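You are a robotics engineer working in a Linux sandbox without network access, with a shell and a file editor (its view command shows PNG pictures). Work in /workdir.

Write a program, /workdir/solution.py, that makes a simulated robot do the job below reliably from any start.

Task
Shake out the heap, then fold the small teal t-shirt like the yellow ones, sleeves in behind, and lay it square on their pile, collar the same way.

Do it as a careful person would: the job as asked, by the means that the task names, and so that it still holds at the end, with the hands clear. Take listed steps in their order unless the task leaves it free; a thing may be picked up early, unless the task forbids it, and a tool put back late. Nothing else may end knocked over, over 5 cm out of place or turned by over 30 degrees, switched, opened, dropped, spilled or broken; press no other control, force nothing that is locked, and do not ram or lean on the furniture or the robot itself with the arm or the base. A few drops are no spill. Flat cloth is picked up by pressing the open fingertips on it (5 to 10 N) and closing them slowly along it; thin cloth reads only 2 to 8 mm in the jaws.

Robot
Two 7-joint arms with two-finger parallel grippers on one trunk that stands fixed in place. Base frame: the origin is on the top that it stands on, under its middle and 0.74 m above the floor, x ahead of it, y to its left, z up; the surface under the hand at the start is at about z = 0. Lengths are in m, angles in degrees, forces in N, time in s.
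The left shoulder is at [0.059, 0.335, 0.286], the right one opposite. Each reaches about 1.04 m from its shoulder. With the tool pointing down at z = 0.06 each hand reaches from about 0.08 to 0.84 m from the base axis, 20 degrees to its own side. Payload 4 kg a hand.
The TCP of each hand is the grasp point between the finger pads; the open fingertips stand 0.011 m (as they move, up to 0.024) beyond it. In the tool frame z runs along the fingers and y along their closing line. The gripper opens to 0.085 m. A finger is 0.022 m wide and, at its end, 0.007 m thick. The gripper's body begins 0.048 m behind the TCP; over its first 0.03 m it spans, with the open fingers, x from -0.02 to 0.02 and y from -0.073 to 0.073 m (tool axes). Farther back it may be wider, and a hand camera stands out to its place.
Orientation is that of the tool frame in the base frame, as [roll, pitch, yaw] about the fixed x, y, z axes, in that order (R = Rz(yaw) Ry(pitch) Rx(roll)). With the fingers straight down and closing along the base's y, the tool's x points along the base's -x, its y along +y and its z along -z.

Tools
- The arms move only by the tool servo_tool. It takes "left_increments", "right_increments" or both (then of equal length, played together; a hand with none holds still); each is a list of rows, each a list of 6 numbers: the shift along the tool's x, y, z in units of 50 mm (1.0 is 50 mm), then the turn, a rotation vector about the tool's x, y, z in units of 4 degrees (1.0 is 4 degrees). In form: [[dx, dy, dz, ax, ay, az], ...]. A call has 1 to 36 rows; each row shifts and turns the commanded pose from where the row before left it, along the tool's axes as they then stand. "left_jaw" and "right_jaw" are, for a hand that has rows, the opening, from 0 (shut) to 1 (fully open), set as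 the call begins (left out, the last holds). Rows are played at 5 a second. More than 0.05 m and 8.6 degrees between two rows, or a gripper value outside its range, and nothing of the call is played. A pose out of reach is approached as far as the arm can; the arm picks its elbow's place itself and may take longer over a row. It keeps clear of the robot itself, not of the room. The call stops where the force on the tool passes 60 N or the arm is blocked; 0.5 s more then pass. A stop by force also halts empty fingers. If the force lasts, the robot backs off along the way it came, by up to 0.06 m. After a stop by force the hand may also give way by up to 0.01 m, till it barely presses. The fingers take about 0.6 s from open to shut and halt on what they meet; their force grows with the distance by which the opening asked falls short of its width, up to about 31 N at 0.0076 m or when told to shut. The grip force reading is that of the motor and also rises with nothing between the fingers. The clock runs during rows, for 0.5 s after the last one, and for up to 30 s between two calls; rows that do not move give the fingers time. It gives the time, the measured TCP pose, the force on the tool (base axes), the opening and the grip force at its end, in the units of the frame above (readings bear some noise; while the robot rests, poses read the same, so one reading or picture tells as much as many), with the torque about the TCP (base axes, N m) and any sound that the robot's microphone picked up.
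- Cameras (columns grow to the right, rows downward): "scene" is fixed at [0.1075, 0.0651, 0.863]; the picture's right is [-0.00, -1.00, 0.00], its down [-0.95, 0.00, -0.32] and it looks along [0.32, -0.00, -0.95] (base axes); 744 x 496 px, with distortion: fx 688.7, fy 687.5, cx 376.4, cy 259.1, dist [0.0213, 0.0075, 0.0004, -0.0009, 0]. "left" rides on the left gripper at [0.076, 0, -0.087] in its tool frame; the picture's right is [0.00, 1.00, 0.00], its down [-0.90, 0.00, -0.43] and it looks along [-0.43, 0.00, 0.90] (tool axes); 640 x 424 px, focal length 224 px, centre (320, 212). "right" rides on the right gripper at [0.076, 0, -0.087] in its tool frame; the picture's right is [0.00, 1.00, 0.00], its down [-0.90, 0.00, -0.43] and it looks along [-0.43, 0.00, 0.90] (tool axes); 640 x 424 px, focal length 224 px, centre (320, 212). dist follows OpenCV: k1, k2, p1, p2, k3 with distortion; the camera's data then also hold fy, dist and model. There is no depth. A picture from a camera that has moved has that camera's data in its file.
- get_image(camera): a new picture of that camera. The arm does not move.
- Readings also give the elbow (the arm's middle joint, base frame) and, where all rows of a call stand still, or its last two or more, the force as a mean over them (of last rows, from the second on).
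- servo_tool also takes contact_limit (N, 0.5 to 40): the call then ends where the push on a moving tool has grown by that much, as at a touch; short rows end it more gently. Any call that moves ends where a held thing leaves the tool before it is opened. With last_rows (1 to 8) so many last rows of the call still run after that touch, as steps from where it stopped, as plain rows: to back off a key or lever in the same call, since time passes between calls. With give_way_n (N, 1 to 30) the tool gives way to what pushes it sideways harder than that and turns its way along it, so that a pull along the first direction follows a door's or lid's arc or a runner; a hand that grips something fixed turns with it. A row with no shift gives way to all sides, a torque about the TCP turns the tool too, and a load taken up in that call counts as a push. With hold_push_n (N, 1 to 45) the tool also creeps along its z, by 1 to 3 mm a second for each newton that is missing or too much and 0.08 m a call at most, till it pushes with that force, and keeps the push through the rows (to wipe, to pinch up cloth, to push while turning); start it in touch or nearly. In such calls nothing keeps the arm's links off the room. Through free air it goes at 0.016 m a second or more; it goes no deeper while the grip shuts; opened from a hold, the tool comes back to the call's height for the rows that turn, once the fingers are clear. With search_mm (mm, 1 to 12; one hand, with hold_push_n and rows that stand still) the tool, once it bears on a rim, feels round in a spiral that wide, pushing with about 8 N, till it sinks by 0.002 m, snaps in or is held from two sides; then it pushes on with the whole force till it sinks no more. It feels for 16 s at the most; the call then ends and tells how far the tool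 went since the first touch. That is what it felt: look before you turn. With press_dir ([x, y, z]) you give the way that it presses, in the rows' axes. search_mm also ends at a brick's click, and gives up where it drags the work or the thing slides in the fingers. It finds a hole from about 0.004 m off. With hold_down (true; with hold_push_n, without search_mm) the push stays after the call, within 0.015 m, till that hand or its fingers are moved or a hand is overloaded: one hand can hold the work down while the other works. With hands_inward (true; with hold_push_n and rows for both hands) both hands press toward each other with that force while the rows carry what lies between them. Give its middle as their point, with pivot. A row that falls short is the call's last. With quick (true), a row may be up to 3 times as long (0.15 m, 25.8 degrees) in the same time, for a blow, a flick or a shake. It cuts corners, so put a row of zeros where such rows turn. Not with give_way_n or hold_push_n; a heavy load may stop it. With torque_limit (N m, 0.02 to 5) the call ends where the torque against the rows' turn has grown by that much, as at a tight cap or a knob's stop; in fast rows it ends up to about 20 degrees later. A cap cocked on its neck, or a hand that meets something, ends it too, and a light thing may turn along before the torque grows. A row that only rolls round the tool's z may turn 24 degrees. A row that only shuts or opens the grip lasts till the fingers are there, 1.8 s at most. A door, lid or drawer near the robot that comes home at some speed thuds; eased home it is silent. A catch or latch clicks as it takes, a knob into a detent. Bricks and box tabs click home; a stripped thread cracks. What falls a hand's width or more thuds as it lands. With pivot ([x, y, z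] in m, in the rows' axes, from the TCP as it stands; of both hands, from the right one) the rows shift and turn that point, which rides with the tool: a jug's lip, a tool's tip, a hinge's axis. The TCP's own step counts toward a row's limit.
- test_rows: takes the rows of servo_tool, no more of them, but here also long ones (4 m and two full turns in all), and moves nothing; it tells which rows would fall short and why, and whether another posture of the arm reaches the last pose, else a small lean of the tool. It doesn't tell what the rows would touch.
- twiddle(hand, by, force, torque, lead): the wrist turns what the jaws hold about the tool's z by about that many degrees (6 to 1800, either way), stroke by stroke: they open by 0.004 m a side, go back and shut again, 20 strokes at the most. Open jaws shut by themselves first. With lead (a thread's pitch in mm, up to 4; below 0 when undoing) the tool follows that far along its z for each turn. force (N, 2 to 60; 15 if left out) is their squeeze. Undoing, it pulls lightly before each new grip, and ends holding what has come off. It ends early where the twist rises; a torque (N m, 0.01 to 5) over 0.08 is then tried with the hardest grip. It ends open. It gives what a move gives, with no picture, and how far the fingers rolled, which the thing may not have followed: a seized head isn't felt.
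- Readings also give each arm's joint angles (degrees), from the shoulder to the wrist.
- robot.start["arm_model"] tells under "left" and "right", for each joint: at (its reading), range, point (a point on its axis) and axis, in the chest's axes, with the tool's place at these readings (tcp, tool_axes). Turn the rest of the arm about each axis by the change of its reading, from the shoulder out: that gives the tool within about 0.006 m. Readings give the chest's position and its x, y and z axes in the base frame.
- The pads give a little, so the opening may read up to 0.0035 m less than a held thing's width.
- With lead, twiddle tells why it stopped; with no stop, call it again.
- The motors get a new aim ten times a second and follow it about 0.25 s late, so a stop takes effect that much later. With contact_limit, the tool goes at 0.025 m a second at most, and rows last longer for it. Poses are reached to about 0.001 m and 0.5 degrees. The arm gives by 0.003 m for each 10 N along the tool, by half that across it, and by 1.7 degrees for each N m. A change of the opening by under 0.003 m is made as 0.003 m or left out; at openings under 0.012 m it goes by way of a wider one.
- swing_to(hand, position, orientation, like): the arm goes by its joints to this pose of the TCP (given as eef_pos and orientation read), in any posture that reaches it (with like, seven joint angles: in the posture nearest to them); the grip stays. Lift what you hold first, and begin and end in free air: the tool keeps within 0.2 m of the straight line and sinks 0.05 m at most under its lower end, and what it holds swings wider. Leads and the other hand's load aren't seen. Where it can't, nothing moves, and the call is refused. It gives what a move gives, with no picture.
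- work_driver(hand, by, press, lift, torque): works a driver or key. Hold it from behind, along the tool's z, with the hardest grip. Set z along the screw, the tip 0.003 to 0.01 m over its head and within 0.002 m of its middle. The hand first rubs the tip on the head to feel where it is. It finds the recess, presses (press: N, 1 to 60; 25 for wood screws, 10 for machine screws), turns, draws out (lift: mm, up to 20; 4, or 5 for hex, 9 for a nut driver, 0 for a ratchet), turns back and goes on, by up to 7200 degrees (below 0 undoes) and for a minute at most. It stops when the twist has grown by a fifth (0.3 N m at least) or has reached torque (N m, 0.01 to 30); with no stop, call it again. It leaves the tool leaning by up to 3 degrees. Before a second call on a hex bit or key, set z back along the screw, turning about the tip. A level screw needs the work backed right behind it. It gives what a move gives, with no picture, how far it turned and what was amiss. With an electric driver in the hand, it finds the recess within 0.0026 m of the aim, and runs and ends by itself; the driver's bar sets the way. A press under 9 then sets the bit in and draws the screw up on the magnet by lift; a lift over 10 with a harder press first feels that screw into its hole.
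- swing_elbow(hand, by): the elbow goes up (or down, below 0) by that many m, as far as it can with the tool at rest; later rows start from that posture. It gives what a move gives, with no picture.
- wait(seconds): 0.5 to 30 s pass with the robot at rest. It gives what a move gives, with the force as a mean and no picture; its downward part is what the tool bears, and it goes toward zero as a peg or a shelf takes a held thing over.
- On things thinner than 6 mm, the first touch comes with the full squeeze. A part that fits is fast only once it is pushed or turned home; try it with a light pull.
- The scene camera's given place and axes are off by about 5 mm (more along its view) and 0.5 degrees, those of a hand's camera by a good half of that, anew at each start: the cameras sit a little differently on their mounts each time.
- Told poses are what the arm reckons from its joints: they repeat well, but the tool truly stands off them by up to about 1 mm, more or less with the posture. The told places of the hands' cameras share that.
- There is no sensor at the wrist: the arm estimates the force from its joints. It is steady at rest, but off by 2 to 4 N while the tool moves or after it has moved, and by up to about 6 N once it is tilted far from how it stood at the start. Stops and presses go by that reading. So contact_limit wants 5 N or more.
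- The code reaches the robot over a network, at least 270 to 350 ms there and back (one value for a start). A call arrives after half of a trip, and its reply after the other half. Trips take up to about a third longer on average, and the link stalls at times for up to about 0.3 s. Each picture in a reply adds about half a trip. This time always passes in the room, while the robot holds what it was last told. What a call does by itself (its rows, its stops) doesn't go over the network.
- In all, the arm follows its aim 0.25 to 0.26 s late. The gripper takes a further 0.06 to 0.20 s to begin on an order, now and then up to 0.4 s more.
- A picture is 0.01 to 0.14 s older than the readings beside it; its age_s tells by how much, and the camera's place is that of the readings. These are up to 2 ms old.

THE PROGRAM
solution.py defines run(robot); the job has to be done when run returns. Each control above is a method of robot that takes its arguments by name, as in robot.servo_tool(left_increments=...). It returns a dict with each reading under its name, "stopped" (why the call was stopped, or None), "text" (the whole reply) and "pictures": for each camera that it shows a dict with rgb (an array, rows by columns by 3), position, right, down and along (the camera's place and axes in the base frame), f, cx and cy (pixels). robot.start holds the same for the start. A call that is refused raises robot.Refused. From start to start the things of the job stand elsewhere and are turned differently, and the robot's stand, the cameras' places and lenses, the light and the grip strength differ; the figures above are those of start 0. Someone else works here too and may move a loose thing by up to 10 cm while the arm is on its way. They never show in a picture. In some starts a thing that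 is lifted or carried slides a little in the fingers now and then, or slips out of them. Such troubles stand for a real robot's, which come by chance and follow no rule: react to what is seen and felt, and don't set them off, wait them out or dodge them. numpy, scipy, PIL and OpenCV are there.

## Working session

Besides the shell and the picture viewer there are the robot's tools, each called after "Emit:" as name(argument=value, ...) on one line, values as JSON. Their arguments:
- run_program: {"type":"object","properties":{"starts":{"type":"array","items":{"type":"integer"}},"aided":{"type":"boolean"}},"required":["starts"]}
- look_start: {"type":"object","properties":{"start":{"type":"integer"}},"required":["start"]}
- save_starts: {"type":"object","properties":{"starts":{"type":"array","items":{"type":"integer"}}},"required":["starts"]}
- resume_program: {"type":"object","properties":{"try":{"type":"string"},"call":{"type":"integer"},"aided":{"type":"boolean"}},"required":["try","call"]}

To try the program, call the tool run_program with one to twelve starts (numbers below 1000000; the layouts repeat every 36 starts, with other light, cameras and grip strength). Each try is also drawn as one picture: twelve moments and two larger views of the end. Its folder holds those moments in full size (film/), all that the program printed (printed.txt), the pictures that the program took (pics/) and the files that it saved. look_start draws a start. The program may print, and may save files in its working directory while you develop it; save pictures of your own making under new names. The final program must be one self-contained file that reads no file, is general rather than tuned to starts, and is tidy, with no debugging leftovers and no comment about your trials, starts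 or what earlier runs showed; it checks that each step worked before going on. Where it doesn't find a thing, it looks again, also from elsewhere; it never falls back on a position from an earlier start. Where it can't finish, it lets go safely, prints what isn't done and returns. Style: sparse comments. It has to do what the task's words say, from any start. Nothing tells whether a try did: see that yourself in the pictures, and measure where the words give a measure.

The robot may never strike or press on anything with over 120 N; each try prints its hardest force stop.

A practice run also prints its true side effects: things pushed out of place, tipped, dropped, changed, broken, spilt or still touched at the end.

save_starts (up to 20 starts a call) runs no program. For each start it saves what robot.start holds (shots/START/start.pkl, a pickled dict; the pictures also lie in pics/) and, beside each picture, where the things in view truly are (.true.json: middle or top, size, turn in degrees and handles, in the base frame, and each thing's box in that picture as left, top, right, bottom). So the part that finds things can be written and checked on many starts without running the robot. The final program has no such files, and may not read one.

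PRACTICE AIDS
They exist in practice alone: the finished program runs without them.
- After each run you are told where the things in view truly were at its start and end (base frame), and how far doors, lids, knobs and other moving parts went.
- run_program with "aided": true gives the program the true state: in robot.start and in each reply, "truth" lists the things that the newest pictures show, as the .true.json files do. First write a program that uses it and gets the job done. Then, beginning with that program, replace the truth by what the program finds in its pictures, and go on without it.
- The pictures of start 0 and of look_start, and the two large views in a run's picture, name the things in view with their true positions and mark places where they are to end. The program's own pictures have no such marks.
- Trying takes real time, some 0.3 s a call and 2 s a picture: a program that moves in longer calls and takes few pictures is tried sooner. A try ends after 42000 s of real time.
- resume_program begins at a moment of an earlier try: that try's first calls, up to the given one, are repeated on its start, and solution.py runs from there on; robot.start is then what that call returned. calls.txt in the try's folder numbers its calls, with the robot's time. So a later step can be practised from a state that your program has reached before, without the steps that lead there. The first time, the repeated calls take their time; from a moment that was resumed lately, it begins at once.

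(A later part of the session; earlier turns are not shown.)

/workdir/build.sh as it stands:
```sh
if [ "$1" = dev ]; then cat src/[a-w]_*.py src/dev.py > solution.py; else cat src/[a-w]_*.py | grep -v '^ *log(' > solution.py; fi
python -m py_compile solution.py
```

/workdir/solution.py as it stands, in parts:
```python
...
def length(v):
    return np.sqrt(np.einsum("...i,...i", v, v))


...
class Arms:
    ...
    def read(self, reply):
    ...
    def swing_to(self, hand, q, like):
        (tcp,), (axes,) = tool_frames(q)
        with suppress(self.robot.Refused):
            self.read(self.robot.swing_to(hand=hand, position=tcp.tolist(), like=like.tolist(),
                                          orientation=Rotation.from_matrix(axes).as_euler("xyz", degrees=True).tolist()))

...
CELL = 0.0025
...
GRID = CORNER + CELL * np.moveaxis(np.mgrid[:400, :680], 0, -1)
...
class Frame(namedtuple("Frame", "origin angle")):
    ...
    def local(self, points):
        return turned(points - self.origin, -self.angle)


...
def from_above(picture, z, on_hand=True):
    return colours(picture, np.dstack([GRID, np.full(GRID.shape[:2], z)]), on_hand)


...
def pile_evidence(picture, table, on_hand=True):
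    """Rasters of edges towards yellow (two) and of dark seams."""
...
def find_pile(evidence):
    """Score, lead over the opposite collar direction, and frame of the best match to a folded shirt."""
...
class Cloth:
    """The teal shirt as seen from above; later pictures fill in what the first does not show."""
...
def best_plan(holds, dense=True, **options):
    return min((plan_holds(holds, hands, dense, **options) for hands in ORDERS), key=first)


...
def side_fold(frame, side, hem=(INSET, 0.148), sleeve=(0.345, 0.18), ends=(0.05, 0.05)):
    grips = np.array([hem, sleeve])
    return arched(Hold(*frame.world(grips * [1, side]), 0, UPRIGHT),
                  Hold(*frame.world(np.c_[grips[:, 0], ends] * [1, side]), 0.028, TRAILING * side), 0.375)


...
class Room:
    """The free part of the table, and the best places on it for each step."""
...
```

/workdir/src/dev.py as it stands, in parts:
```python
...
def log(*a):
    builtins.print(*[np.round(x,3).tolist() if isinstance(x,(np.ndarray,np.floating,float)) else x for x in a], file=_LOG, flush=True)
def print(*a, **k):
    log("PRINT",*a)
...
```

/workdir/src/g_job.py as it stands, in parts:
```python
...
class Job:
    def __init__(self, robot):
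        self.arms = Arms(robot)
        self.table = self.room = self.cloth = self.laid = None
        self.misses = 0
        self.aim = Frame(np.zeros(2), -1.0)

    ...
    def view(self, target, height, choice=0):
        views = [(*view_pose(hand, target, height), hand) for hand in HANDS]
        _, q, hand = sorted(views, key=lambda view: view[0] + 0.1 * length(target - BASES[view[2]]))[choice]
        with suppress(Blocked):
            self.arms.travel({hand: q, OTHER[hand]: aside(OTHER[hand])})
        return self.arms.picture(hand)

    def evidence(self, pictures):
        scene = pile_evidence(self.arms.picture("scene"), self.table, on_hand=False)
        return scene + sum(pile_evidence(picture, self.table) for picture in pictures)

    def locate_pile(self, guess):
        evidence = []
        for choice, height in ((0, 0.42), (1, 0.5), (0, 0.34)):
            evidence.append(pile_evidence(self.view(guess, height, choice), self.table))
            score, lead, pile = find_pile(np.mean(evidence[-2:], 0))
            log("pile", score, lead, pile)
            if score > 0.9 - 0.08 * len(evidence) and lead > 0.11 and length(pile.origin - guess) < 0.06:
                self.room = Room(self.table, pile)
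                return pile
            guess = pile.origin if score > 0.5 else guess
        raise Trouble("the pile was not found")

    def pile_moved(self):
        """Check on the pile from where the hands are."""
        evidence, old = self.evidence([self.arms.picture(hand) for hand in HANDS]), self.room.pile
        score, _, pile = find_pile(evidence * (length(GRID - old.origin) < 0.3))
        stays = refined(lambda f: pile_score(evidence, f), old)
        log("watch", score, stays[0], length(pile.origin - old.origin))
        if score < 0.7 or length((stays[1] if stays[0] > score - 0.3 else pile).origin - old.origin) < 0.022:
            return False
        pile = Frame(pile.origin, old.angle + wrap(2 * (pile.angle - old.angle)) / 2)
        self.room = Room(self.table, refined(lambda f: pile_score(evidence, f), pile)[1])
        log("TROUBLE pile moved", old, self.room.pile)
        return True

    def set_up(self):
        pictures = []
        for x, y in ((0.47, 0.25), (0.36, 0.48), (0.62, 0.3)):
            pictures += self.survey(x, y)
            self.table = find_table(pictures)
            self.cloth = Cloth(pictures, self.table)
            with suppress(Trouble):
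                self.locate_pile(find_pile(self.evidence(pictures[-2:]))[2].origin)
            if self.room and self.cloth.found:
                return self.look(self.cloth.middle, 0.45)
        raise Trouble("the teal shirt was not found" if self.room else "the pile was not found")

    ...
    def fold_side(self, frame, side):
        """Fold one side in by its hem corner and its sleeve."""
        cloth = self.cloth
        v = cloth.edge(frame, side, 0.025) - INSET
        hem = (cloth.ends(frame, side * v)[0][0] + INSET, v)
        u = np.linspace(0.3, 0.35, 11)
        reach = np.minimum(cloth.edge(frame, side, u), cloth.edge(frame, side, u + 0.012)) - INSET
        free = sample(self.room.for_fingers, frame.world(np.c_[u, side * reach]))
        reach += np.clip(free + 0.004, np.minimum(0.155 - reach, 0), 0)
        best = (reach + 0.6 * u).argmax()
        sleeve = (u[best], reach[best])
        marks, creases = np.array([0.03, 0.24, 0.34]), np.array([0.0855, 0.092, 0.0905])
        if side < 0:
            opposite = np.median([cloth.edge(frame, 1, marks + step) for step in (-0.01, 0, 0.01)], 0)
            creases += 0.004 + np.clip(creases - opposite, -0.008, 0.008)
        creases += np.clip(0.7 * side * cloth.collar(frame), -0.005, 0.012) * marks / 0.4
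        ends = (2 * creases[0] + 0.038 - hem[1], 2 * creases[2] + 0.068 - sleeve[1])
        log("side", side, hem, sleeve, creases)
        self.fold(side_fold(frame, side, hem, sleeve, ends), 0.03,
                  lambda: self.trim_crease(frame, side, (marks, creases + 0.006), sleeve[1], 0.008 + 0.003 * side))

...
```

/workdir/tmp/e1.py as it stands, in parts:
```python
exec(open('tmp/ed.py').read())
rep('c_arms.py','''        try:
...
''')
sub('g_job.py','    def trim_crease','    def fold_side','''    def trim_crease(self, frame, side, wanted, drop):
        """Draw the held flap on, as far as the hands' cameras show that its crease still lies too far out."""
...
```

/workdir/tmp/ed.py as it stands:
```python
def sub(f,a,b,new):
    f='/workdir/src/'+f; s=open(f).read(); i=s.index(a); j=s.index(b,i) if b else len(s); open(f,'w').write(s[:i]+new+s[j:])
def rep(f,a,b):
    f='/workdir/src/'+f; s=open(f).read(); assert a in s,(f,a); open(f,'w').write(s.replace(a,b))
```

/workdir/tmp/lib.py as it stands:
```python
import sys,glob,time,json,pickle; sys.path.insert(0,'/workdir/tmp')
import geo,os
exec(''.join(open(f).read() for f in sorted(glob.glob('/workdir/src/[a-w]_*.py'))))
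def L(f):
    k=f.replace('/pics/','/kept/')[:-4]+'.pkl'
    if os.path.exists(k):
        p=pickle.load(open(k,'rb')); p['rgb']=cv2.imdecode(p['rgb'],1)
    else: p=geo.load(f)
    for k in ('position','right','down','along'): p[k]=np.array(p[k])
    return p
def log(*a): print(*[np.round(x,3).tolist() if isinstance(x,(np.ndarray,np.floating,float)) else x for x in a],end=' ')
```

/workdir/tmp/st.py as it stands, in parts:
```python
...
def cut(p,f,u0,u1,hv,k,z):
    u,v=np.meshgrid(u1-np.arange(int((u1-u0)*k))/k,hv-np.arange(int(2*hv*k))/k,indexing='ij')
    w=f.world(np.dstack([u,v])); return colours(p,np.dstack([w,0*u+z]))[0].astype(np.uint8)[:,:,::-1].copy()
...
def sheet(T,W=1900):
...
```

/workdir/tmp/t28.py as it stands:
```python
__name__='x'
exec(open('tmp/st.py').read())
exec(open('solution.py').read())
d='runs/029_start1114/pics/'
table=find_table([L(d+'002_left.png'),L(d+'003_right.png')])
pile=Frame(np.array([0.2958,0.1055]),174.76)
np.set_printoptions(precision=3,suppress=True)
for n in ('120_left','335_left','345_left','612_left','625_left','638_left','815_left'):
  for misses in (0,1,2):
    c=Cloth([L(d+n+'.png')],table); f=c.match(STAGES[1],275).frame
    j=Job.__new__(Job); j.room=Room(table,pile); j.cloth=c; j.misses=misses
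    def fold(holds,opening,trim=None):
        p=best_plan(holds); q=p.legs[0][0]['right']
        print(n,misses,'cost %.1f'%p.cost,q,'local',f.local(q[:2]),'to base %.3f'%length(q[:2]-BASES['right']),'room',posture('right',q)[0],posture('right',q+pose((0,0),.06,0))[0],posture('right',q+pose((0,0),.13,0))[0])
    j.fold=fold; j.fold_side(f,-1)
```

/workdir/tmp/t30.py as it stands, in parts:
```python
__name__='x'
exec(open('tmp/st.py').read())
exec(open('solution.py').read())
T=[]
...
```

View /workdir/tmp/a.jpg

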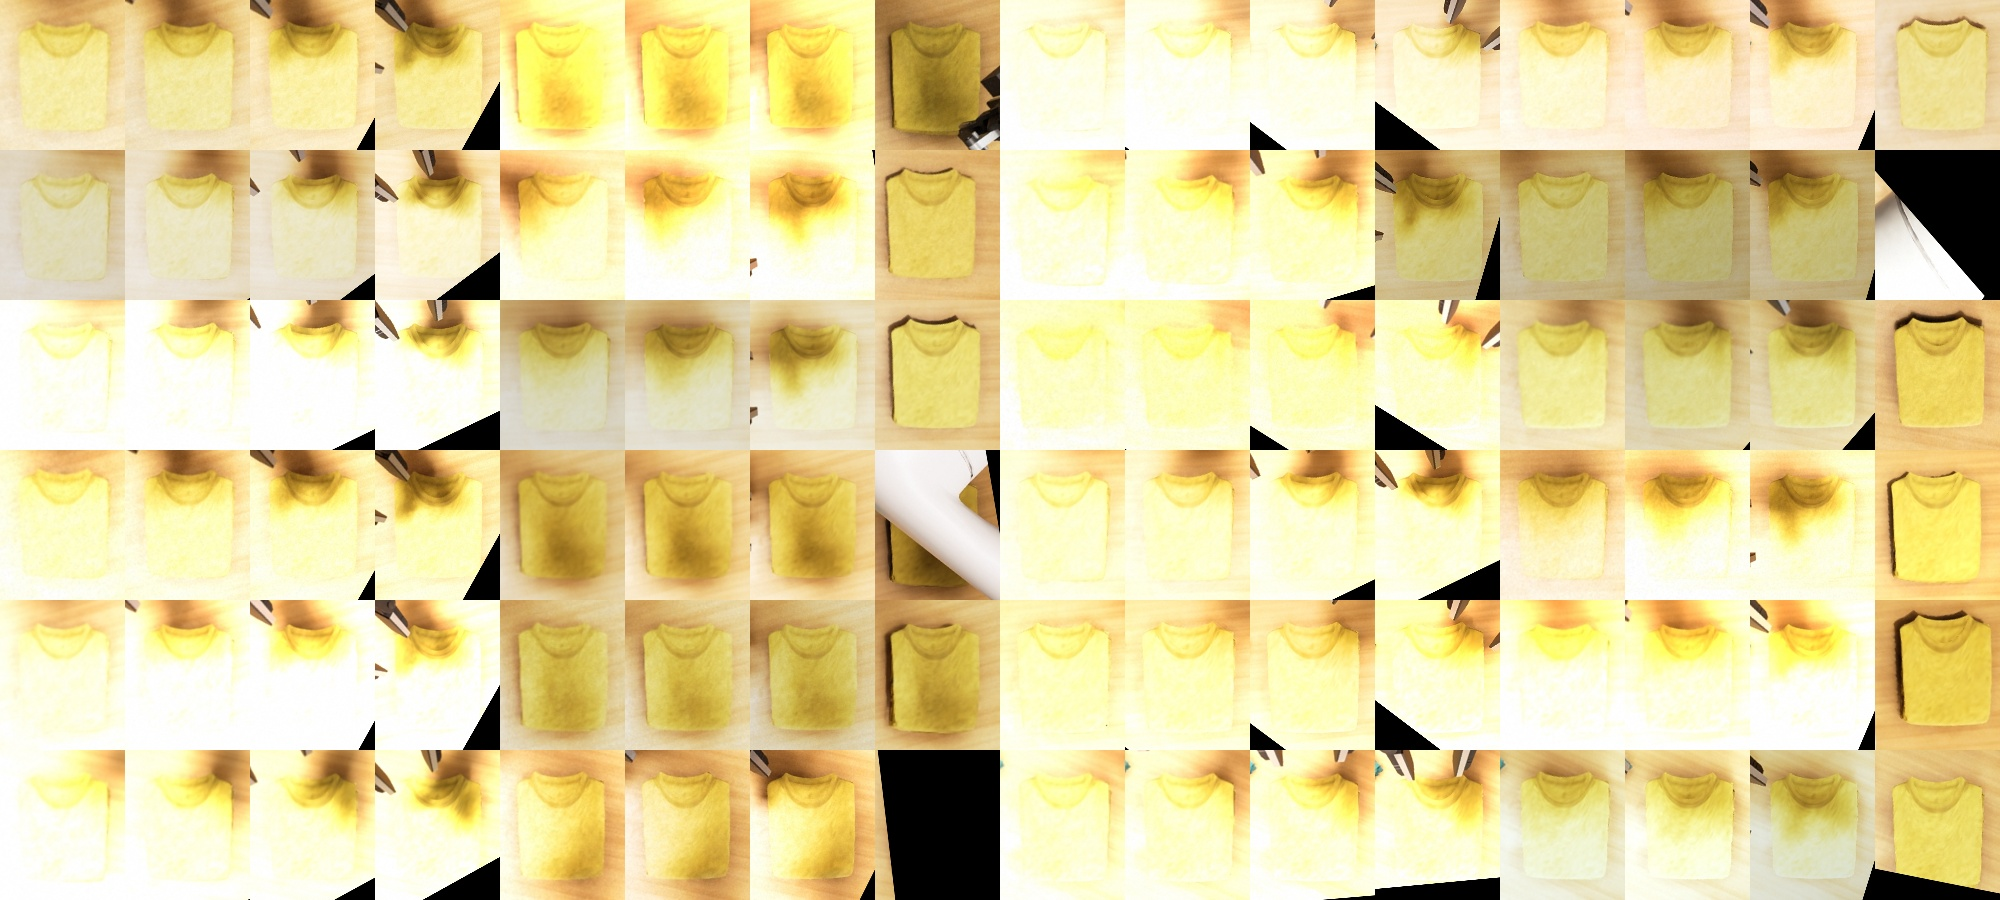

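```bash
cd /workdir && ls -d runs/*_start{4,29,14,5,34,12} | tr '\n' ' '; cat > tmp/t31.py <<'E'
__name__='x'
exec(open('tmp/st.py').read())
exec(open('solution.py').read())
ALL=np.ones(GRID.shape[:2],bool)
R=[]
for s in (4,29,14,5,34,1114,2018,2026,2054):
  for d in sorted(glob.glob(f'runs/0[12]*_start{s}'))[-1:]+glob.glob(f'runs/030_start{s}'):
    for f in sorted(glob.glob(d+'/pics/*_left.png'))[:120]:
        try: p=L(f)
        except Exception: continue
        if p['position'][2]<.38: continue
        c=Cloth([p],ALL)
        if not c.found: continue
        rgb,_=from_above(p,.005); m=c.depth>.01
        if not m.any(): continue
        r=(rgb[...,0]/(rgb[...,1]+1))[m]
        R.append((np.percentile(r,70),f,c.middle,c.pattern.sum()*CELL**2))
R.sort(key=lambda r:-r[0]); T=[]
for r,f,mid,pat in R[:16]:
    p=L(f); c=Cloth([p],ALL); F=Frame(mid,0); o=cut(p,F,-.28,.28,.28,420,.005)
    for q in F.local(c.rim): cv2.circle(o,(int((.28-q[1])*420),int((.28-q[0])*420)),0,(0,0,255))
    for q in F.local(GRID[c.pattern])[::3]: cv2.circle(o,(int((.28-q[1])*420),int((.28-q[0])*420)),0,(255,0,0))
    print('%.2f'%r,f,'%.4f'%pat); T.append(o)
sheet(T)
E
python tmp/t31.py
```

```text
runs/030_start12 runs/030_start14 runs/030_start29 runs/030_start34 runs/030_start4 runs/030_start5 0.81 runs/029_start1114/pics/260_left.png 0.0147
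0.80 runs/029_start1114/pics/535_left.png 0.0059
0.80 runs/029_start1114/pics/705_left.png 0.0031
0.79 runs/029_start1114/pics/292_left.png 0.0004
0.78 runs/029_start1114/pics/677_left.png 0.0002
0.77 runs/029_start1114/pics/472_left.png 0.0002
0.76 runs/029_start1114/pics/069_left.png 0.0001
0.75 runs/029_start1114/pics/411_left.png 0.0000
0.74 runs/029_start1114/pics/568_left.png 0.0000
0.74 runs/029_start1114/pics/733_left.png 0.0003
0.74 runs/029_start1114/pics/502_left.png 0.0000
0.73 runs/029_start1114/pics/191_left.png 0.0004
0.73 runs/029_start1114/pics/220_left.png 0.0011
0.72 runs/029_start1114/pics/759_left.png 0.0003
0.70 runs/030_start4/pics/000_left.png 0.0004
0.70 runs/029_start1114/pics/442_left.png 0.0000
```

View /workdir/tmp/a.jpg

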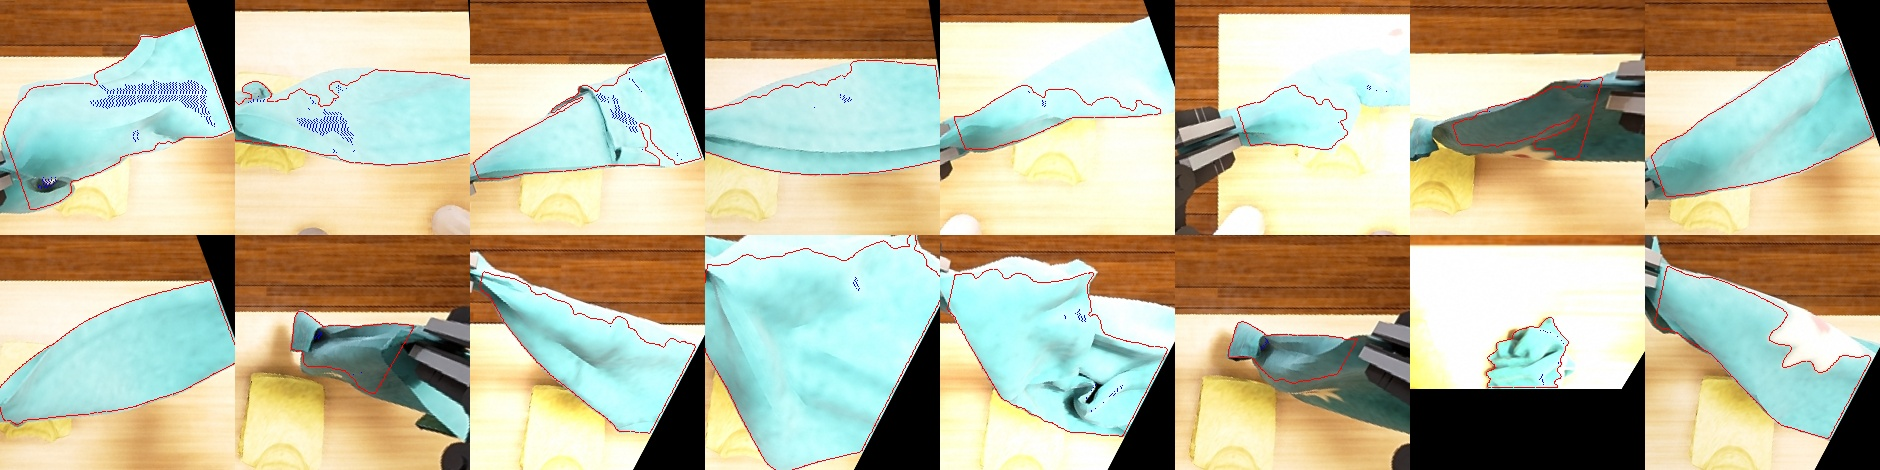

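```bash
cd /workdir && grep -n "def locate_pile" -A14 src/g_job.py && grep -n "sleeve = (u" -B3 -A3 src/g_job.py && cat > tmp/e2.py <<'E'
exec(open('tmp/ed.py').read())
sub('g_job.py','    def locate_pile','    def pile_moved','''    def locate_pile(self, guess):
        """Look from one place after another, since glare can hide the pile from a camera."""
        best = (0, None)
        for choice, height, enough in ((0, 0.42, 0.86), (1, 0.5, 0.78), (0, 0.52, 0.72), (1, 0.38, 0.66), (0, 0.29, 0.6)):
            score, lead, pile = find_pile(pile_evidence(self.view(guess, height, choice), self.table))
            log("pile", score, lead, pile)
            if lead > 0.13 and length(pile.origin - guess) < 0.06:
                best = max(best, (score, pile), key=first)
            elif score > 0.7:
                guess = pile.origin
            if best[0] > enough:
                self.room = Room(self.table, best[1])
                return True
        return False

''')
rep('g_job.py','''            with suppress(Trouble):
                self.locate_pile(find_pile(self.evidence(pictures[-2:]))[2].origin)
            if self.room and self.cloth.found:''','''            self.locate_pile(find_pile(self.evidence(pictures[-2:]))[2].origin)
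            if self.room and self.cloth.found:''')
rep('g_job.py','''                self.room = Room(self.table, best[1])
                return True
        return False
''','''                self.room = Room(self.table, best[1])
                break
''')
rep('g_job.py','''        sleeve = (u[best], reach[best])
''','''        places = np.linspace((u[best], reach[best]), (u[-1], min(reach[-1], 0.165)), 4)
        costs = [best_plan(side_fold(frame, side, hem, place)[:1]).cost for place in places]
        sleeve = places[np.argmin(costs + length(places - places[0]) * 800 / (1 + self.misses) ** 2)]
''')
E
python tmp/e2.py && sh build.sh && python tmp/t28.py && diff solution.py old/solution_029.py
```

```text
31:    def locate_pile(self, guess):
32-        evidence = []
33-        for choice, height in ((0, 0.42), (1, 0.5), (0, 0.34)):
34-            evidence.append(pile_evidence(self.view(guess, height, choice), self.table))
35-            score, lead, pile = find_pile(np.mean(evidence[-2:], 0))
36-            log("pile", score, lead, pile)
37-            if score > 0.9 - 0.08 * len(evidence) and lead > 0.11 and length(pile.origin - guess) < 0.06:
38-                self.room = Room(self.table, pile)
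39-                return pile
40-            guess = pile.origin if score > 0.5 else guess
41-        raise Trouble("the pile was not found")
42-
43-    def pile_moved(self):
44-        """Check on the pile from where the hands are."""
45-        evidence, old = self.evidence([self.arms.picture(hand) for hand in HANDS]), self.room.pile
359-        free = sample(self.room.for_fingers, frame.world(np.c_[u, side * reach]))
360-        reach += np.clip(free + 0.004, np.minimum(0.155 - reach, 0), 0)
361-        best = (reach + 0.6 * u).argmax()
362:        sleeve = (u[best], reach[best])
363-        marks, creases = np.array([0.03, 0.24, 0.34]), np.array([0.0855, 0.092, 0.0905])
364-        if side < 0:
365-            opposite = np.median([cloth.edge(frame, 1, marks + step) for step in (-0.01, 0, 0.01)], 0)
120_left 0 cost 8.0 [  0.182  -0.396   0.    -93.1     2.163  39.941] local [ 0.345 -0.191] to base 0.139 room [-0.002] [0.037] [0.043]
120_left 1 cost 2.8 [  0.2    -0.398   0.    -90.079   0.041  30.   ] local [ 0.348 -0.174] to base 0.156 room [0.007] [0.015] [0.04]
120_left 2 cost 2.8 [  0.2    -0.398   0.    -90.079   0.041  30.   ] local [ 0.348 -0.174] to base 0.156 room [0.007] [0.015] [0.04]
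335_left 0 cost 2.0 [  0.215  -0.412   0.    -86.902  -1.621  29.956] local [ 0.35  -0.172] to base 0.175 room [0.02] [0.039] [0.062]
335_left 1 cost 2.0 [  0.215  -0.412   0.    -86.902  -1.621  29.956] local [ 0.35  -0.172] to base 0.175 room [0.02] [0.039] [0.062]
335_left 2 cost 2.0 [  0.215  -0.412   0.    -86.902  -1.621  29.956] local [ 0.35  -0.172] to base 0.175 room [0.02] [0.039] [0.062]
345_left 0 cost 2.0 [  0.215  -0.412   0.    -87.049  -1.545  29.96 ] local [ 0.35  -0.171] to base 0.175 room [0.02] [0.039] [0.062]
345_left 1 cost 2.0 [  0.215  -0.412   0.    -87.049  -1.545  29.96 ] local [ 0.35  -0.171] to base 0.175 room [0.02] [0.039] [0.062]
345_left 2 cost 2.0 [  0.215  -0.412   0.    -87.049  -1.545  29.96 ] local [ 0.35  -0.171] to base 0.175 room [0.02] [0.039] [0.062]
612_left 0 cost 8.3 [  0.167  -0.371   0.    -95.132   3.578  39.84 ] local [ 0.323 -0.193] to base 0.115 room [-0.002] [0.006] [0.012]
612_left 1 cost 8.3 [  0.167  -0.371   0.    -95.132   3.578  39.84 ] local [ 0.323 -0.193] to base 0.115 room [-0.002] [0.006] [0.012]
612_left 2 cost 2.1 [  0.218  -0.395   0.    -86.044  -2.069  29.929] local [ 0.35  -0.144] to base 0.171 room [0.02] [0.029] [0.053]
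625_left 0 cost 8.4 [  0.166  -0.371   0.    -95.461   3.806  39.818] local [ 0.323 -0.195] to base 0.113 room [-0.002] [0.005] [0.011]
625_left 1 cost 8.4 [  0.166  -0.371   0.    -95.461   3.806  39.818] local [ 0.323 -0.195] to base 0.113 room [-0.002] [0.005] [0.011]
625_left 2 cost 2.1 [  0.218  -0.395   0.    -86.13   -2.025  29.932] local [ 0.35  -0.144] to base 0.171 room [0.02] [0.028] [0.052]
638_left 0 cost 8.4 [  0.168  -0.37    0.    -95.579   3.889  39.811] local [ 0.32  -0.193] to base 0.115 room [-0.002] [0.004] [0.011]
638_left 1 cost 8.4 [  0.168  -0.37    0.    -95.579   3.889  39.811] local [ 0.32  -0.193] to base 0.115 room [-0.002] [0.004] [0.011]
638_left 2 cost 2.1 [  0.222  -0.396   0.    -85.915  -2.137  29.924] local [ 0.35  -0.141] to base 0.175 room [0.02] [0.032] [0.056]
815_left 0 cost 3.0 [  0.2    -0.397   0.    -91.275   0.667  29.993] local [ 0.345 -0.181] to base 0.155 room [0.004] [0.013] [0.038]
815_left 1 cost 3.0 [  0.2    -0.397   0.    -91.275   0.667  29.993] local [ 0.345 -0.181] to base 0.155 room [0.004] [0.013] [0.038]
815_left 2 cost 3.0 [  0.2    -0.397   0.    -91.275   0.667  29.993] local [ 0.345 -0.181] to base 0.155 room [0.004] [0.013] [0.038]
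934,944c934,942
<         """Look from one place after another, since glare can hide the pile from a camera."""
<         best = (0, None)
<         for choice, height, enough in ((0, 0.42, 0.86), (1, 0.5, 0.78), (0, 0.52, 0.72), (1, 0.38, 0.66), (0, 0.29, 0.6)):
<             score, lead, pile = find_pile(pile_evidence(self.view(guess, height, choice), self.table))
<             if lead > 0.13 and length(pile.origin - guess) < 0.06:
<                 best = max(best, (score, pile), key=first)
<             elif score > 0.7:
<                 guess = pile.origin
<             if best[0] > enough:
<                 self.room = Room(self.table, best[1])
<                 break
---
>         evidence = []
>         for choice, height in ((0, 0.42), (1, 0.5), (0, 0.34)):
>             evidence.append(pile_evidence(self.view(guess, height, choice), self.table))
>             score, lead, pile = find_pile(np.mean(evidence[-2:], 0))
>             if score > 0.9 - 0.08 * len(evidence) and lead > 0.11 and length(pile.origin - guess) < 0.06:
>                 self.room = Room(self.table, pile)
>                 return pile
>             guess = pile.origin if score > 0.5 else guess
>         raise Trouble("the pile was not found")
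963c961,962
<             self.locate_pile(find_pile(self.evidence(pictures[-2:]))[2].origin)
---
>             with suppress(Trouble):
>                 self.locate_pile(find_pile(self.evidence(pictures[-2:]))[2].origin)
1254,1256c1253
<         places = np.linspace((u[best], reach[best]), (u[-1], min(reach[-1], 0.165)), 4)
<         costs = [best_plan(side_fold(frame, side, hem, place)[:1]).cost for place in places]
<         sleeve = places[np.argmin(costs + length(places - places[0]) * 800 / (1 + self.misses) ** 2)]
---
>         sleeve = (u[best], reach[best])
```

```bash
cd /workdir && (python tmp/t24.py 027 > tmp/o1.txt & python tmp/t24.py 028 > tmp/o2.txt & python tmp/t25.py 029 > tmp/o3.txt; wait); cat tmp/o1.txt tmp/o2.txt | cut -c1-110; tail -22 tmp/o3.txt | cut -c1-200
```

```text
027_start1010 edges [2, -3, -4, 0] size [228, 177] box [228, 185] out 9 collar 7 turn 0 ok
027_start1013 edges [4, -2, 0, 10] size [231, 187] box [231, 199] out 9 collar -11 turn -1 ok
027_start1016 edges [7, -1, -3, 1] size [235, 177] box [235, 187] out 9 collar 0 turn -0 ok
027_start1019 edges [12, 2, 2, 3] size [244, 189] box [243, 194] out 9 collar 8 turn 1 ok
027_start1022 edges [11, -11, 4, 9] size [227, 197] box [228, 202] out 8 collar 1 turn -1 ok
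027_start1025 edges [-1, 4, -3, 6] size [230, 187] box [231, 192] out 6 collar 8 turn 0 ok
027_start1028 edges [8, -4, -16, 6] size [237, 175] box [233, 180] out 6 collar 0 turn 2 ok
027_start1031 edges [4, -1, 10, -8] size [234, 181] box [232, 191] out 6 collar 6 turn -4 ok
027_start1034 edges [4, -5, 3, -2] size [229, 185] box [228, 189] out 5 collar 4 turn 0 ok
027_start1037 edges [7, 5, -7, -8] size [241, 172] box [241, 173] out 9 collar -3 turn 0 ok
027_start1040 edges [5, -10, -3, 1] size [225, 176] box [224, 187] out 6 collar 11 turn 3 ok
027_start1043 edges [6, -9, 7, 0] size [226, 183] box [226, 196] out 9 collar -2 turn 1 ok
028_start1045 edges [1, 6, 5, 4] size [237, 191] box [236, 198] out 7 collar -4 turn -3 ok
028_start1048 edges [-6, 2, 5, -11] size [222, 174] box [224, 184] out 13 collar 12 turn -1 ok
028_start1051 edges [12, -21, -5, 11] size [222, 180] box [220, 195] out 12 collar 9 turn 3 its collar is not 
028_start1054 edges [2, -3, -11, 6] size [228, 177] box [228, 184] out 9 collar 15 turn 2 its collar is not in
028_start1057 edges [6, -14, -14, -9] size [220, 157] box [221, 165] out 14 collar 0 turn 1 its edges are off 
028_start1060 edges [10, -8, -4, 2] size [231, 183] box [231, 187] out 9 collar 10 turn -0 ok
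028_start1063 edges [-1, -1, -3, 11] size [227, 184] box [227, 197] out 9 collar -1 turn 1 ok
028_start1066 edges [9, 3, 13, -6] size [237, 185] box [241, 196] out 13 collar -8 turn -5 its collar is not i
028_start1069 edges [10, -4, -8, 6] size [232, 179] box [235, 187] out 12 collar 10 turn 3 its collar is not i
028_start1072 edges [4, -5, 6, 11] size [229, 197] box [228, 206] out 4 collar -9 turn -0 ok
028_start1075 edges [5, 2, -3, -3] size [236, 178] box [237, 183] out 11 collar -6 turn -0 ok
028_start1078 edges [0, -3, 0, 13] size [227, 193] box [226, 202] out 8 collar -11 turn -1 ok
1 029 1081 c0=3 L1=87 L2=92 R2=91 Wm=185 Wh=171 W3=187 Len3=211 out3=8 cR=-2 W=194 boxW=200 Len=230 u=0 v=6 turn=-2 out=4 worst=10
4 029 1084 c0=3 L1=75 L2=78 R2=85 Wm=170 Wh=170 W3=172 Len3=216 out3=11 cR=-9 W=171 boxW=179 Len=232 u=-6 v=2 turn=2 out=11 worst=13
7 029 1087 c0=0 L1=73 L2=78 R2=92 Wm=176 Wh=170 W3=179 Len3=217 out3=13 cR=-4 W=181 boxW=191 Len=228 u=-6 v=4 turn=-1 out=9 worst=10
10 029 1090 c0=-3 L1=94 L2=95 R2=86 Wm=182 Wh=171 W3=183 Len3=216 out3=5 cR=0 W=186 boxW=198 Len=238 u=0 v=4 turn=-5 out=7 worst=9
13 029 1093 c0=1 L1=87 L2=85 R2=97 Wm=181 Wh=168 W3=181 Len3=213 out3=6 cR=-9 W=179 boxW=198 Len=219 u=-6 v=-13 turn=-7 out=15 worst=13
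13 029 1093 c0=8 L1=82 L2=85 R2=90 Wm=183 Wh=165 W3=177 Len3=214 out3=8 cR=-3 W=182 boxW=189 Len=228 u=-4 v=11 turn=-1 out=8 worst=9
16 029 1096 c0=-3 L1=94 L2=97 R2=86 Wm=178 Wh=165 W3=182 Len3=212 out3=12 cR=-4 W=181 boxW=196 Len=223 u=-10 v=6 turn=2 out=12 worst=13
19 029 1099 c0=-4 L1=94 L2=97 R2=85 Wm=183 Wh=170 W3=182 Len3=211 out3=12 cR=7 W=182 boxW=191 Len=227 u=-7 v=-6 turn=-5 out=7 worst=10
22 029 1102 c0=-1 L1=85 L2=90 R2=84 Wm=175 Wh=176 W3=179 Len3=217 out3=18 cR=-3 W=176 boxW=184 Len=219 u=-7 v=7 turn=-2 out=7 worst=9
25 029 1105 c0=-3 L1=82 L2=87 R2=87 Wm=176 Wh=174 W3=179 Len3=217 out3=10 cR=0 W=174 boxW=178 Len=234 u=2 v=1 turn=-1 out=11 worst=13
28 029 1108 c0=-1 L1=91 L2=88 R2=100 Wm=182 Wh=162 W3=190 Len3=214 out3=8 cR=-8 W=194 boxW=200 Len=230 u=-11 v=4 turn=-2 out=5 worst=7
31 029 1111 c0=-1 L1=81 L2=85 R2=89 Wm=171 Wh=163 W3=173 Len3=212 out3=12 cR=-5 W=178 boxW=187 Len=229 u=-2 v=-5 turn=-4 out=9 worst=11
34 029 1114 c0=17 L1=86 L2=88 R2=91 Wm=177 Wh=169 W3=177 Len3=214 out3=11 cR=-7 W=189 boxW=200 Len=226 u=-8 v=14 turn=0 out=7 worst=10
c0 [1, 6]; L1 [86, 6]; L2 [88, 6]; R2 [89, 5]; Wm [178, 5]; Wh [169, 4]; W3 [180, 5]; Len3 [214, 2]; out3 [11, 3]; cR [-4, 4]; W [182, 7]; boxW [192, 8]; Len [228, 5]; u [-5, 4]; v [3, 7]; turn [-2, 3
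```

```bash
cd /workdir && cat > tmp/e2.py <<'E'
exec(open('tmp/ed.py').read())
rep('g_job.py','self.aim = Frame(np.zeros(2), -1.0)','self.aim = Frame(np.array([0.001, -0.002]), -0.7)')
rep('g_job.py','''        """Look from one place after another, since glare can hide the pile from a camera."""''','''        """Update the pile's place. Glare can hide it from a camera, so look from one place after another."""''')
E
python tmp/e2.py && sh build.sh && awk 'length>125' solution.py
```

```text
(no output)
```

Emit:
run_program(starts=[2018,2026,2054,2045,2022,2047,4,29,14,5,34,1114])

```text
start 2018: the program ran to its end; ended at 353 s after 164 calls; force stops 0; side effects: none; picture: runs/031_start2018/film.png
truly, at the start (base frame, m): small teal t-shirt middle [0.331, -0.052, 0.031], its own corners (two of the hem, then the upper outer ends) [[0.363, -0.063, 0.008], [0.347, -0.042, 0.001], [0.341, 0.051, 0.001], [0.289, -0.147, 0.002]], the middle of its top edge [0.287, -0.038, 0.002], 22% lying open; folded yellow t-shirt middle [0.499, 0.159, 0.031], turned 43.0 degrees; folded yellow t-shirt middle [0.508, 0.166, 0.01], turned 40.0 degrees
truly, at the end (base frame, m): small teal t-shirt middle [0.502, 0.15, 0.054], its own corners (two of the hem, then the upper outer ends) [[0.412, 0.176, 0.051], [0.467, 0.248, 0.048], [0.458, 0.174, 0.058], [0.469, 0.118, 0.059]], the middle of its top edge [0.425, 0.234, 0.043], 28% lying open

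start 2026: the program ran to its end; ended at 359 s after 174 calls; force stops 0; side effects: none; picture: runs/031_start2026/film.png
truly, at the start (base frame, m): small teal t-shirt middle [0.341, -0.074, 0.031], its own corners (two of the hem, then the upper outer ends) [[0.374, -0.07, 0.008], [0.35, -0.058, 0.001], [0.301, 0.022, 0.001], [0.347, -0.178, 0.002]], the middle of its top edge [0.294, -0.082, 0.002], 22% lying open; folded yellow t-shirt middle [0.371, 0.209, 0.031], turned 101.0 degrees; folded yellow t-shirt middle [0.369, 0.211, 0.01], turned 99.0 degrees
truly, at the end (base frame, m): small teal t-shirt middle [0.369, 0.209, 0.054], its own corners (two of the hem, then the upper outer ends) [[0.301, 0.138, 0.049], [0.286, 0.226, 0.046], [0.319, 0.28, 0.056], [0.342, 0.16, 0.06]], the middle of its top edge [0.252, 0.188, 0.031], 29% lying open

start 2054: the program ran to its end; ended at 332 s after 158 calls; force stops 0; side effects: none; picture: runs/031_start2054/film.png
truly, at the start (base frame, m): small teal t-shirt middle [0.331, -0.052, 0.031], its own corners (two of the hem, then the upper outer ends) [[0.363, -0.063, 0.008], [0.347, -0.042, 0.001], [0.341, 0.051, 0.001], [0.289, -0.147, 0.002]], the middle of its top edge [0.287, -0.038, 0.002], 22% lying open; folded yellow t-shirt middle [0.499, 0.159, 0.031], turned 43.0 degrees; folded yellow t-shirt middle [0.508, 0.166, 0.01], turned 40.0 degrees
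truly, at the end (base frame, m): small teal t-shirt middle [0.5, 0.162, 0.054], its own corners (two of the hem, then the upper outer ends) [[0.422, 0.203, 0.053], [0.489, 0.26, 0.045], [0.482, 0.173, 0.05], [0.436, 0.154, 0.058]], the middle of its top edge [0.431, 0.257, 0.033], 29% lying open

start 2045: the program ran to its end; ended at 1283 s after 588 calls; force stops 0; side effects: none; picture: runs/031_start2045/film.png
truly, at the start (base frame, m): small teal t-shirt middle [0.306, 0.288, 0.031], its own corners (two of the hem, then the upper outer ends) [[0.336, 0.303, 0.008], [0.31, 0.307, 0.001], [0.238, 0.367, 0.001], [0.344, 0.192, 0.002]], the middle of its top edge [0.264, 0.266, 0.002], 22% lying open; folded yellow t-shirt middle [0.305, 0.579, 0.031], turned 75.0 degrees; folded yellow t-shirt middle [0.309, 0.587, 0.01], turned 72.0 degrees
truly, at the end (base frame, m): small teal t-shirt middle [0.313, 0.575, 0.055], its own corners (two of the hem, then the upper outer ends) [[0.242, 0.527, 0.044], [0.285, 0.637, 0.045], [0.308, 0.648, 0.064], [0.247, 0.613, 0.053]], the middle of its top edge [0.18, 0.6, 0.031], 31% lying open; folded yellow t-shirt middle [0.305, 0.579, 0.031], turned 75.0 degrees; folded yellow t-shirt middle [0.309, 0.587, 0.01], turned 72.0 degrees
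Going on from a fresh look: the shirt is no longer where it was seen.
Going on from a fresh look: the cloth is not in the fingers.
Going on from a fresh look: its edges are off those of the pile.

start 2022: the program ran to its end; ended at 970 s after 437 calls; force stops 0; side effects: none; picture: runs/031_start2022/film.png
truly, at the start (base frame, m): small teal t-shirt middle [0.297, 0.178, 0.031], its own corners (two of the hem, then the upper outer ends) [[0.33, 0.188, 0.008], [0.304, 0.195, 0.001], [0.243, 0.266, 0.001], [0.32, 0.077, 0.002]], the middle of its top edge [0.253, 0.162, 0.002], 22% lying open; folded yellow t-shirt middle [0.309, 0.481, 0.031], turned 89.0 degrees; folded yellow t-shirt middle [0.311, 0.491, 0.01], turned 86.0 degrees
truly, at the end (base frame, m): small teal t-shirt middle [0.319, 0.481, 0.055], its own corners (two of the hem, then the upper outer ends) [[0.234, 0.446, 0.047], [0.228, 0.516, 0.046], [0.306, 0.525, 0.054], [0.317, 0.416, 0.055]], the middle of its top edge [0.202, 0.486, 0.043], 27% lying open; folded yellow t-shirt middle [0.309, 0.481, 0.031], turned 89.0 degrees; folded yellow t-shirt middle [0.311, 0.491, 0.01], turned 86.0 degrees
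Going on from a fresh look: the shirt is no longer where it was seen.
Going on from a fresh look: it did not keep its shape.

start 2047: the program ran to its end; ended at 389 s after 184 calls; force stops 0; side effects: none; picture: runs/031_start2047/film.png
truly, at the start (base frame, m): small teal t-shirt middle [0.381, 0.133, 0.031], its own corners (two of the hem, then the upper outer ends) [[0.41, 0.15, 0.008], [0.384, 0.152, 0.001], [0.308, 0.208, 0.001], [0.426, 0.04, 0.002]], the middle of its top edge [0.341, 0.109, 0.002], 21% lying open; folded yellow t-shirt middle [0.361, 0.451, 0.031], turned 117.0 degrees; folded yellow t-shirt middle [0.359, 0.462, 0.01], turned 115.0 degrees
truly, at the end (base frame, m): small teal t-shirt middle [0.362, 0.456, 0.053], its own corners (two of the hem, then the upper outer ends) [[0.316, 0.351, 0.046], [0.262, 0.445, 0.047], [0.323, 0.494, 0.061], [0.343, 0.41, 0.049]], the middle of its top edge [0.259, 0.403, 0.043], 29% lying open; folded yellow t-shirt middle [0.361, 0.451, 0.031], turned 117.0 degrees; folded yellow t-shirt middle [0.359, 0.462, 0.01], turned 115.0 degrees

start 4: the program ran to its end; ended at 451 s after 209 calls; force stops 0; side effects: none; picture: runs/031_start4/film.png
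truly, at the start (base frame, m): small teal t-shirt middle [0.284, 0.223, 0.031], its own corners (two of the hem, then the upper outer ends) [[0.314, 0.239, 0.008], [0.288, 0.242, 0.001], [0.215, 0.301, 0.001], [0.324, 0.128, 0.002]], the middle of its top edge [0.243, 0.201, 0.002], 21% lying open; folded yellow t-shirt middle [0.269, 0.518, 0.031], turned 103.0 degrees; folded yellow t-shirt middle [0.267, 0.52, 0.01], turned 100.0 degrees
truly, at the end (base frame, m): small teal t-shirt middle [0.275, 0.519, 0.055], its own corners (two of the hem, then the upper outer ends) [[0.202, 0.44, 0.047], [0.182, 0.536, 0.047], [0.253, 0.551, 0.059], [0.239, 0.47, 0.053]], the middle of its top edge [0.165, 0.492, 0.043], 28% lying open; folded yellow t-shirt middle [0.269, 0.518, 0.031], turned 103.0 degrees; folded yellow t-shirt middle [0.267, 0.52, 0.01], turned 100.0 degrees

start 29: the program ran to its end; ended at 414 s after 183 calls; force stops 0; side effects: none; picture: runs/031_start29/film.png
truly, at the start (base frame, m): small teal t-shirt middle [0.306, 0.288, 0.031], its own corners (two of the hem, then the upper outer ends) [[0.336, 0.303, 0.008], [0.31, 0.307, 0.001], [0.238, 0.367, 0.001], [0.344, 0.192, 0.002]], the middle of its top edge [0.264, 0.266, 0.002], 22% lying open; folded yellow t-shirt middle [0.305, 0.579, 0.031], turned 75.0 degrees; folded yellow t-shirt middle [0.309, 0.587, 0.01], turned 72.0 degrees
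truly, at the end (base frame, m): small teal t-shirt middle [0.312, 0.573, 0.054], its own corners (two of the hem, then the upper outer ends) [[0.237, 0.57, 0.05], [0.262, 0.618, 0.043], [0.268, 0.648, 0.043], [0.243, 0.59, 0.054]], the middle of its top edge [0.183, 0.602, 0.04], 31% lying open; folded yellow t-shirt middle [0.305, 0.579, 0.031], turned 75.0 degrees; folded yellow t-shirt middle [0.309, 0.587, 0.01], turned 72.0 degrees

start 14: the program ran to its end; ended at 377 s after 171 calls; force stops 0; side effects: none; picture: runs/031_start14/film.png
truly, at the start (base frame, m): small teal t-shirt middle [0.305, 0.068, 0.031], its own corners (two of the hem, then the upper outer ends) [[0.338, 0.07, 0.008], [0.315, 0.084, 0.001], [0.272, 0.166, 0.001], [0.304, -0.036, 0.002]], the middle of its top edge [0.258, 0.063, 0.002], 21% lying open; folded yellow t-shirt middle [0.324, 0.389, 0.031], turned 86.0 degrees; folded yellow t-shirt middle [0.326, 0.401, 0.01], turned 83.0 degrees
truly, at the end (base frame, m): small teal t-shirt middle [0.335, 0.397, 0.055], its own corners (two of the hem, then the upper outer ends) [[0.241, 0.35, 0.043], [0.236, 0.457, 0.049], [0.28, 0.408, 0.062], [0.281, 0.398, 0.068]], the middle of its top edge [0.224, 0.413, 0.043], 27% lying open; folded yellow t-shirt middle [0.324, 0.389, 0.031], turned 86.0 degrees; folded yellow t-shirt middle [0.326, 0.401, 0.01], turned 83.0 degrees

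start 5: the program ran to its end; ended at 349 s after 169 calls; force stops 0; side effects: none; picture: runs/031_start5/film.png
truly, at the start (base frame, m): small teal t-shirt middle [0.281, 0.01, 0.031], its own corners (two of the hem, then the upper outer ends) [[0.308, -0.009, 0.008], [0.299, 0.016, 0.001], [0.317, 0.107, 0.001], [0.215, -0.07, 0.002]], the middle of its top edge [0.241, 0.036, 0.002], 22% lying open; folded yellow t-shirt middle [0.493, 0.198, 0.031], turned 68.0 degrees; folded yellow t-shirt middle [0.497, 0.205, 0.01], turned 65.0 degrees
truly, at the end (base frame, m): small teal t-shirt middle [0.504, 0.194, 0.054], its own corners (two of the hem, then the upper outer ends) [[0.395, 0.187, 0.046], [0.443, 0.251, 0.049], [0.485, 0.23, 0.059], [0.472, 0.153, 0.052]], the middle of its top edge [0.406, 0.246, 0.043], 27% lying open

start 34: the program ran to its end; ended at 450 s after 212 calls; force stops 0; side effects: none; picture: runs/031_start34/film.png
truly, at the start (base frame, m): small teal t-shirt middle [0.252, -0.145, 0.031], its own corners (two of the hem, then the upper outer ends) [[0.285, -0.143, 0.008], [0.263, -0.13, 0.001], [0.219, -0.046, 0.001], [0.25, -0.249, 0.002]], the middle of its top edge [0.205, -0.15, 0.002], 22% lying open; folded yellow t-shirt middle [0.3, 0.107, 0.031], turned 84.0 degrees; folded yellow t-shirt middle [0.302, 0.121, 0.01], turned 82.0 degrees
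truly, at the end (base frame, m): small teal t-shirt middle [0.309, 0.102, 0.055], its own corners (two of the hem, then the upper outer ends) [[0.208, 0.067, 0.048], [0.23, 0.163, 0.046], [0.265, 0.145, 0.057], [0.259, 0.064, 0.058]], the middle of its top edge [0.196, 0.098, 0.043], 27% lying open

start 1114: the program ran to its end; ended at 347 s after 170 calls; force stops 0; side effects: none; picture: runs/031_start1114/film.png
truly, at the start (base frame, m): small teal t-shirt middle [0.252, -0.145, 0.031], its own corners (two of the hem, then the upper outer ends) [[0.285, -0.143, 0.008], [0.263, -0.13, 0.001], [0.219, -0.046, 0.001], [0.25, -0.249, 0.002]], the middle of its top edge [0.205, -0.15, 0.002], 22% lying open; folded yellow t-shirt middle [0.3, 0.107, 0.031], turned 84.0 degrees; folded yellow t-shirt middle [0.302, 0.121, 0.01], turned 82.0 degrees
truly, at the end (base frame, m): small teal t-shirt middle [0.309, 0.105, 0.054], its own corners (two of the hem, then the upper outer ends) [[0.209, 0.067, 0.051], [0.22, 0.173, 0.057], [0.296, 0.138, 0.055], [0.276, 0.062, 0.059]], the middle of its top edge [0.198, 0.114, 0.045], 27% lying open
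```

```bash
cd /workdir && cat tmp/jd.py && python tmp/jd.py 031
```

```text
__name__='x'
exec(open('tmp/st.py').read())
T=[]
for d in sorted(sum((glob.glob(f'runs/{r}_*') for r in sys.argv[1:]),[]),key=lambda d:int(d.split('start')[1])):
    s=int(d.split('start')[1]); t=geo.truth(s%36)[1]; P=Frame(np.array(t['centre'][:2]),t['yaw']+90)
    p=L(sorted(glob.glob(d+'/pics/*.png'),key=lambda f:int(os.path.basename(f).split('_')[0]))[-1]); k=1150
    o=cut(p,P,-.155,.155,.135,k,.05)
    cv2.rectangle(o,(int((.135-.0945)*k),int((.155-.1145)*k)),(int((.135+.0945)*k),int((.155+.1145)*k)),(0,0,255),1); cv2.putText(o,str(s),(2,13),0,.5,(0,0,0),1); T.append(o)
    c=Cloth([p],np.ones(GRID.shape[:2],bool),.054); m,size=c.packet(P.angle); r=P.local(c.rim); i=lambda x:np.round(np.array(x)*1e3).astype(int).tolist()
    print(s,'beyond pile edge fold/collar/right/left',i([-r[:,0].min()-.1145,r[:,0].max()-.1145,-r[:,1].min()-.0945,r[:,1].max()-.0945]),'size',i(size),'box',i(np.ptp(m.frame.local(c.rim),axis=0)),'over',i(m.overhang),'print',i(m.frame.local(GRID[c.pattern].mean(0))[1]),'turn %.0f'%wrap(m.frame.angle-P.angle))
sheet(T)
4 beyond pile edge fold/collar/right/left [-2, -1, 0, 2] size [225, 181] box [225, 192] over 9 print -1 turn -1
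5 beyond pile edge fold/collar/right/left [2, -7, 4, -8] size [223, 178] box [223, 185] over 10 print -6 turn -2
14 beyond pile edge fold/collar/right/left [9, -13, 8, -1] size [228, 190] box [224, 196] over 8 print -3 turn 0
29 beyond pile edge fold/collar/right/left [5, 5, -5, 7] size [239, 187] box [239, 189] over 6 print -3 turn 1
34 beyond pile edge fold/collar/right/left [5, -8, -4, 6] size [226, 182] box [226, 189] over 14 print 7 turn 2
1114 beyond pile edge fold/collar/right/left [0, -7, -2, 5] size [222, 180] box [221, 192] over 11 print -5 turn 1
2018 beyond pile edge fold/collar/right/left [4, -5, 6, 1] size [229, 190] box [228, 196] over 7 print -4 turn 1
2022 beyond pile edge fold/collar/right/left [-3, 3, -1, -5] size [229, 176] box [229, 184] over 12 print -3 turn 0
2026 beyond pile edge fold/collar/right/left [-5, 3, -2, 1] size [227, 181] box [227, 188] over 9 print -5 turn 0
2045 beyond pile edge fold/collar/right/left [0, 18, 2, 5] size [244, 182] box [244, 186] over 5 print 8 turn 5
2047 beyond pile edge fold/collar/right/left [-8, 1, 6, 8] size [221, 188] box [221, 202] over 10 print -6 turn 1
2054 beyond pile edge fold/collar/right/left [-7, 2, 12, -5] size [224, 182] box [224, 191] over 14 print -5 turn -3
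```

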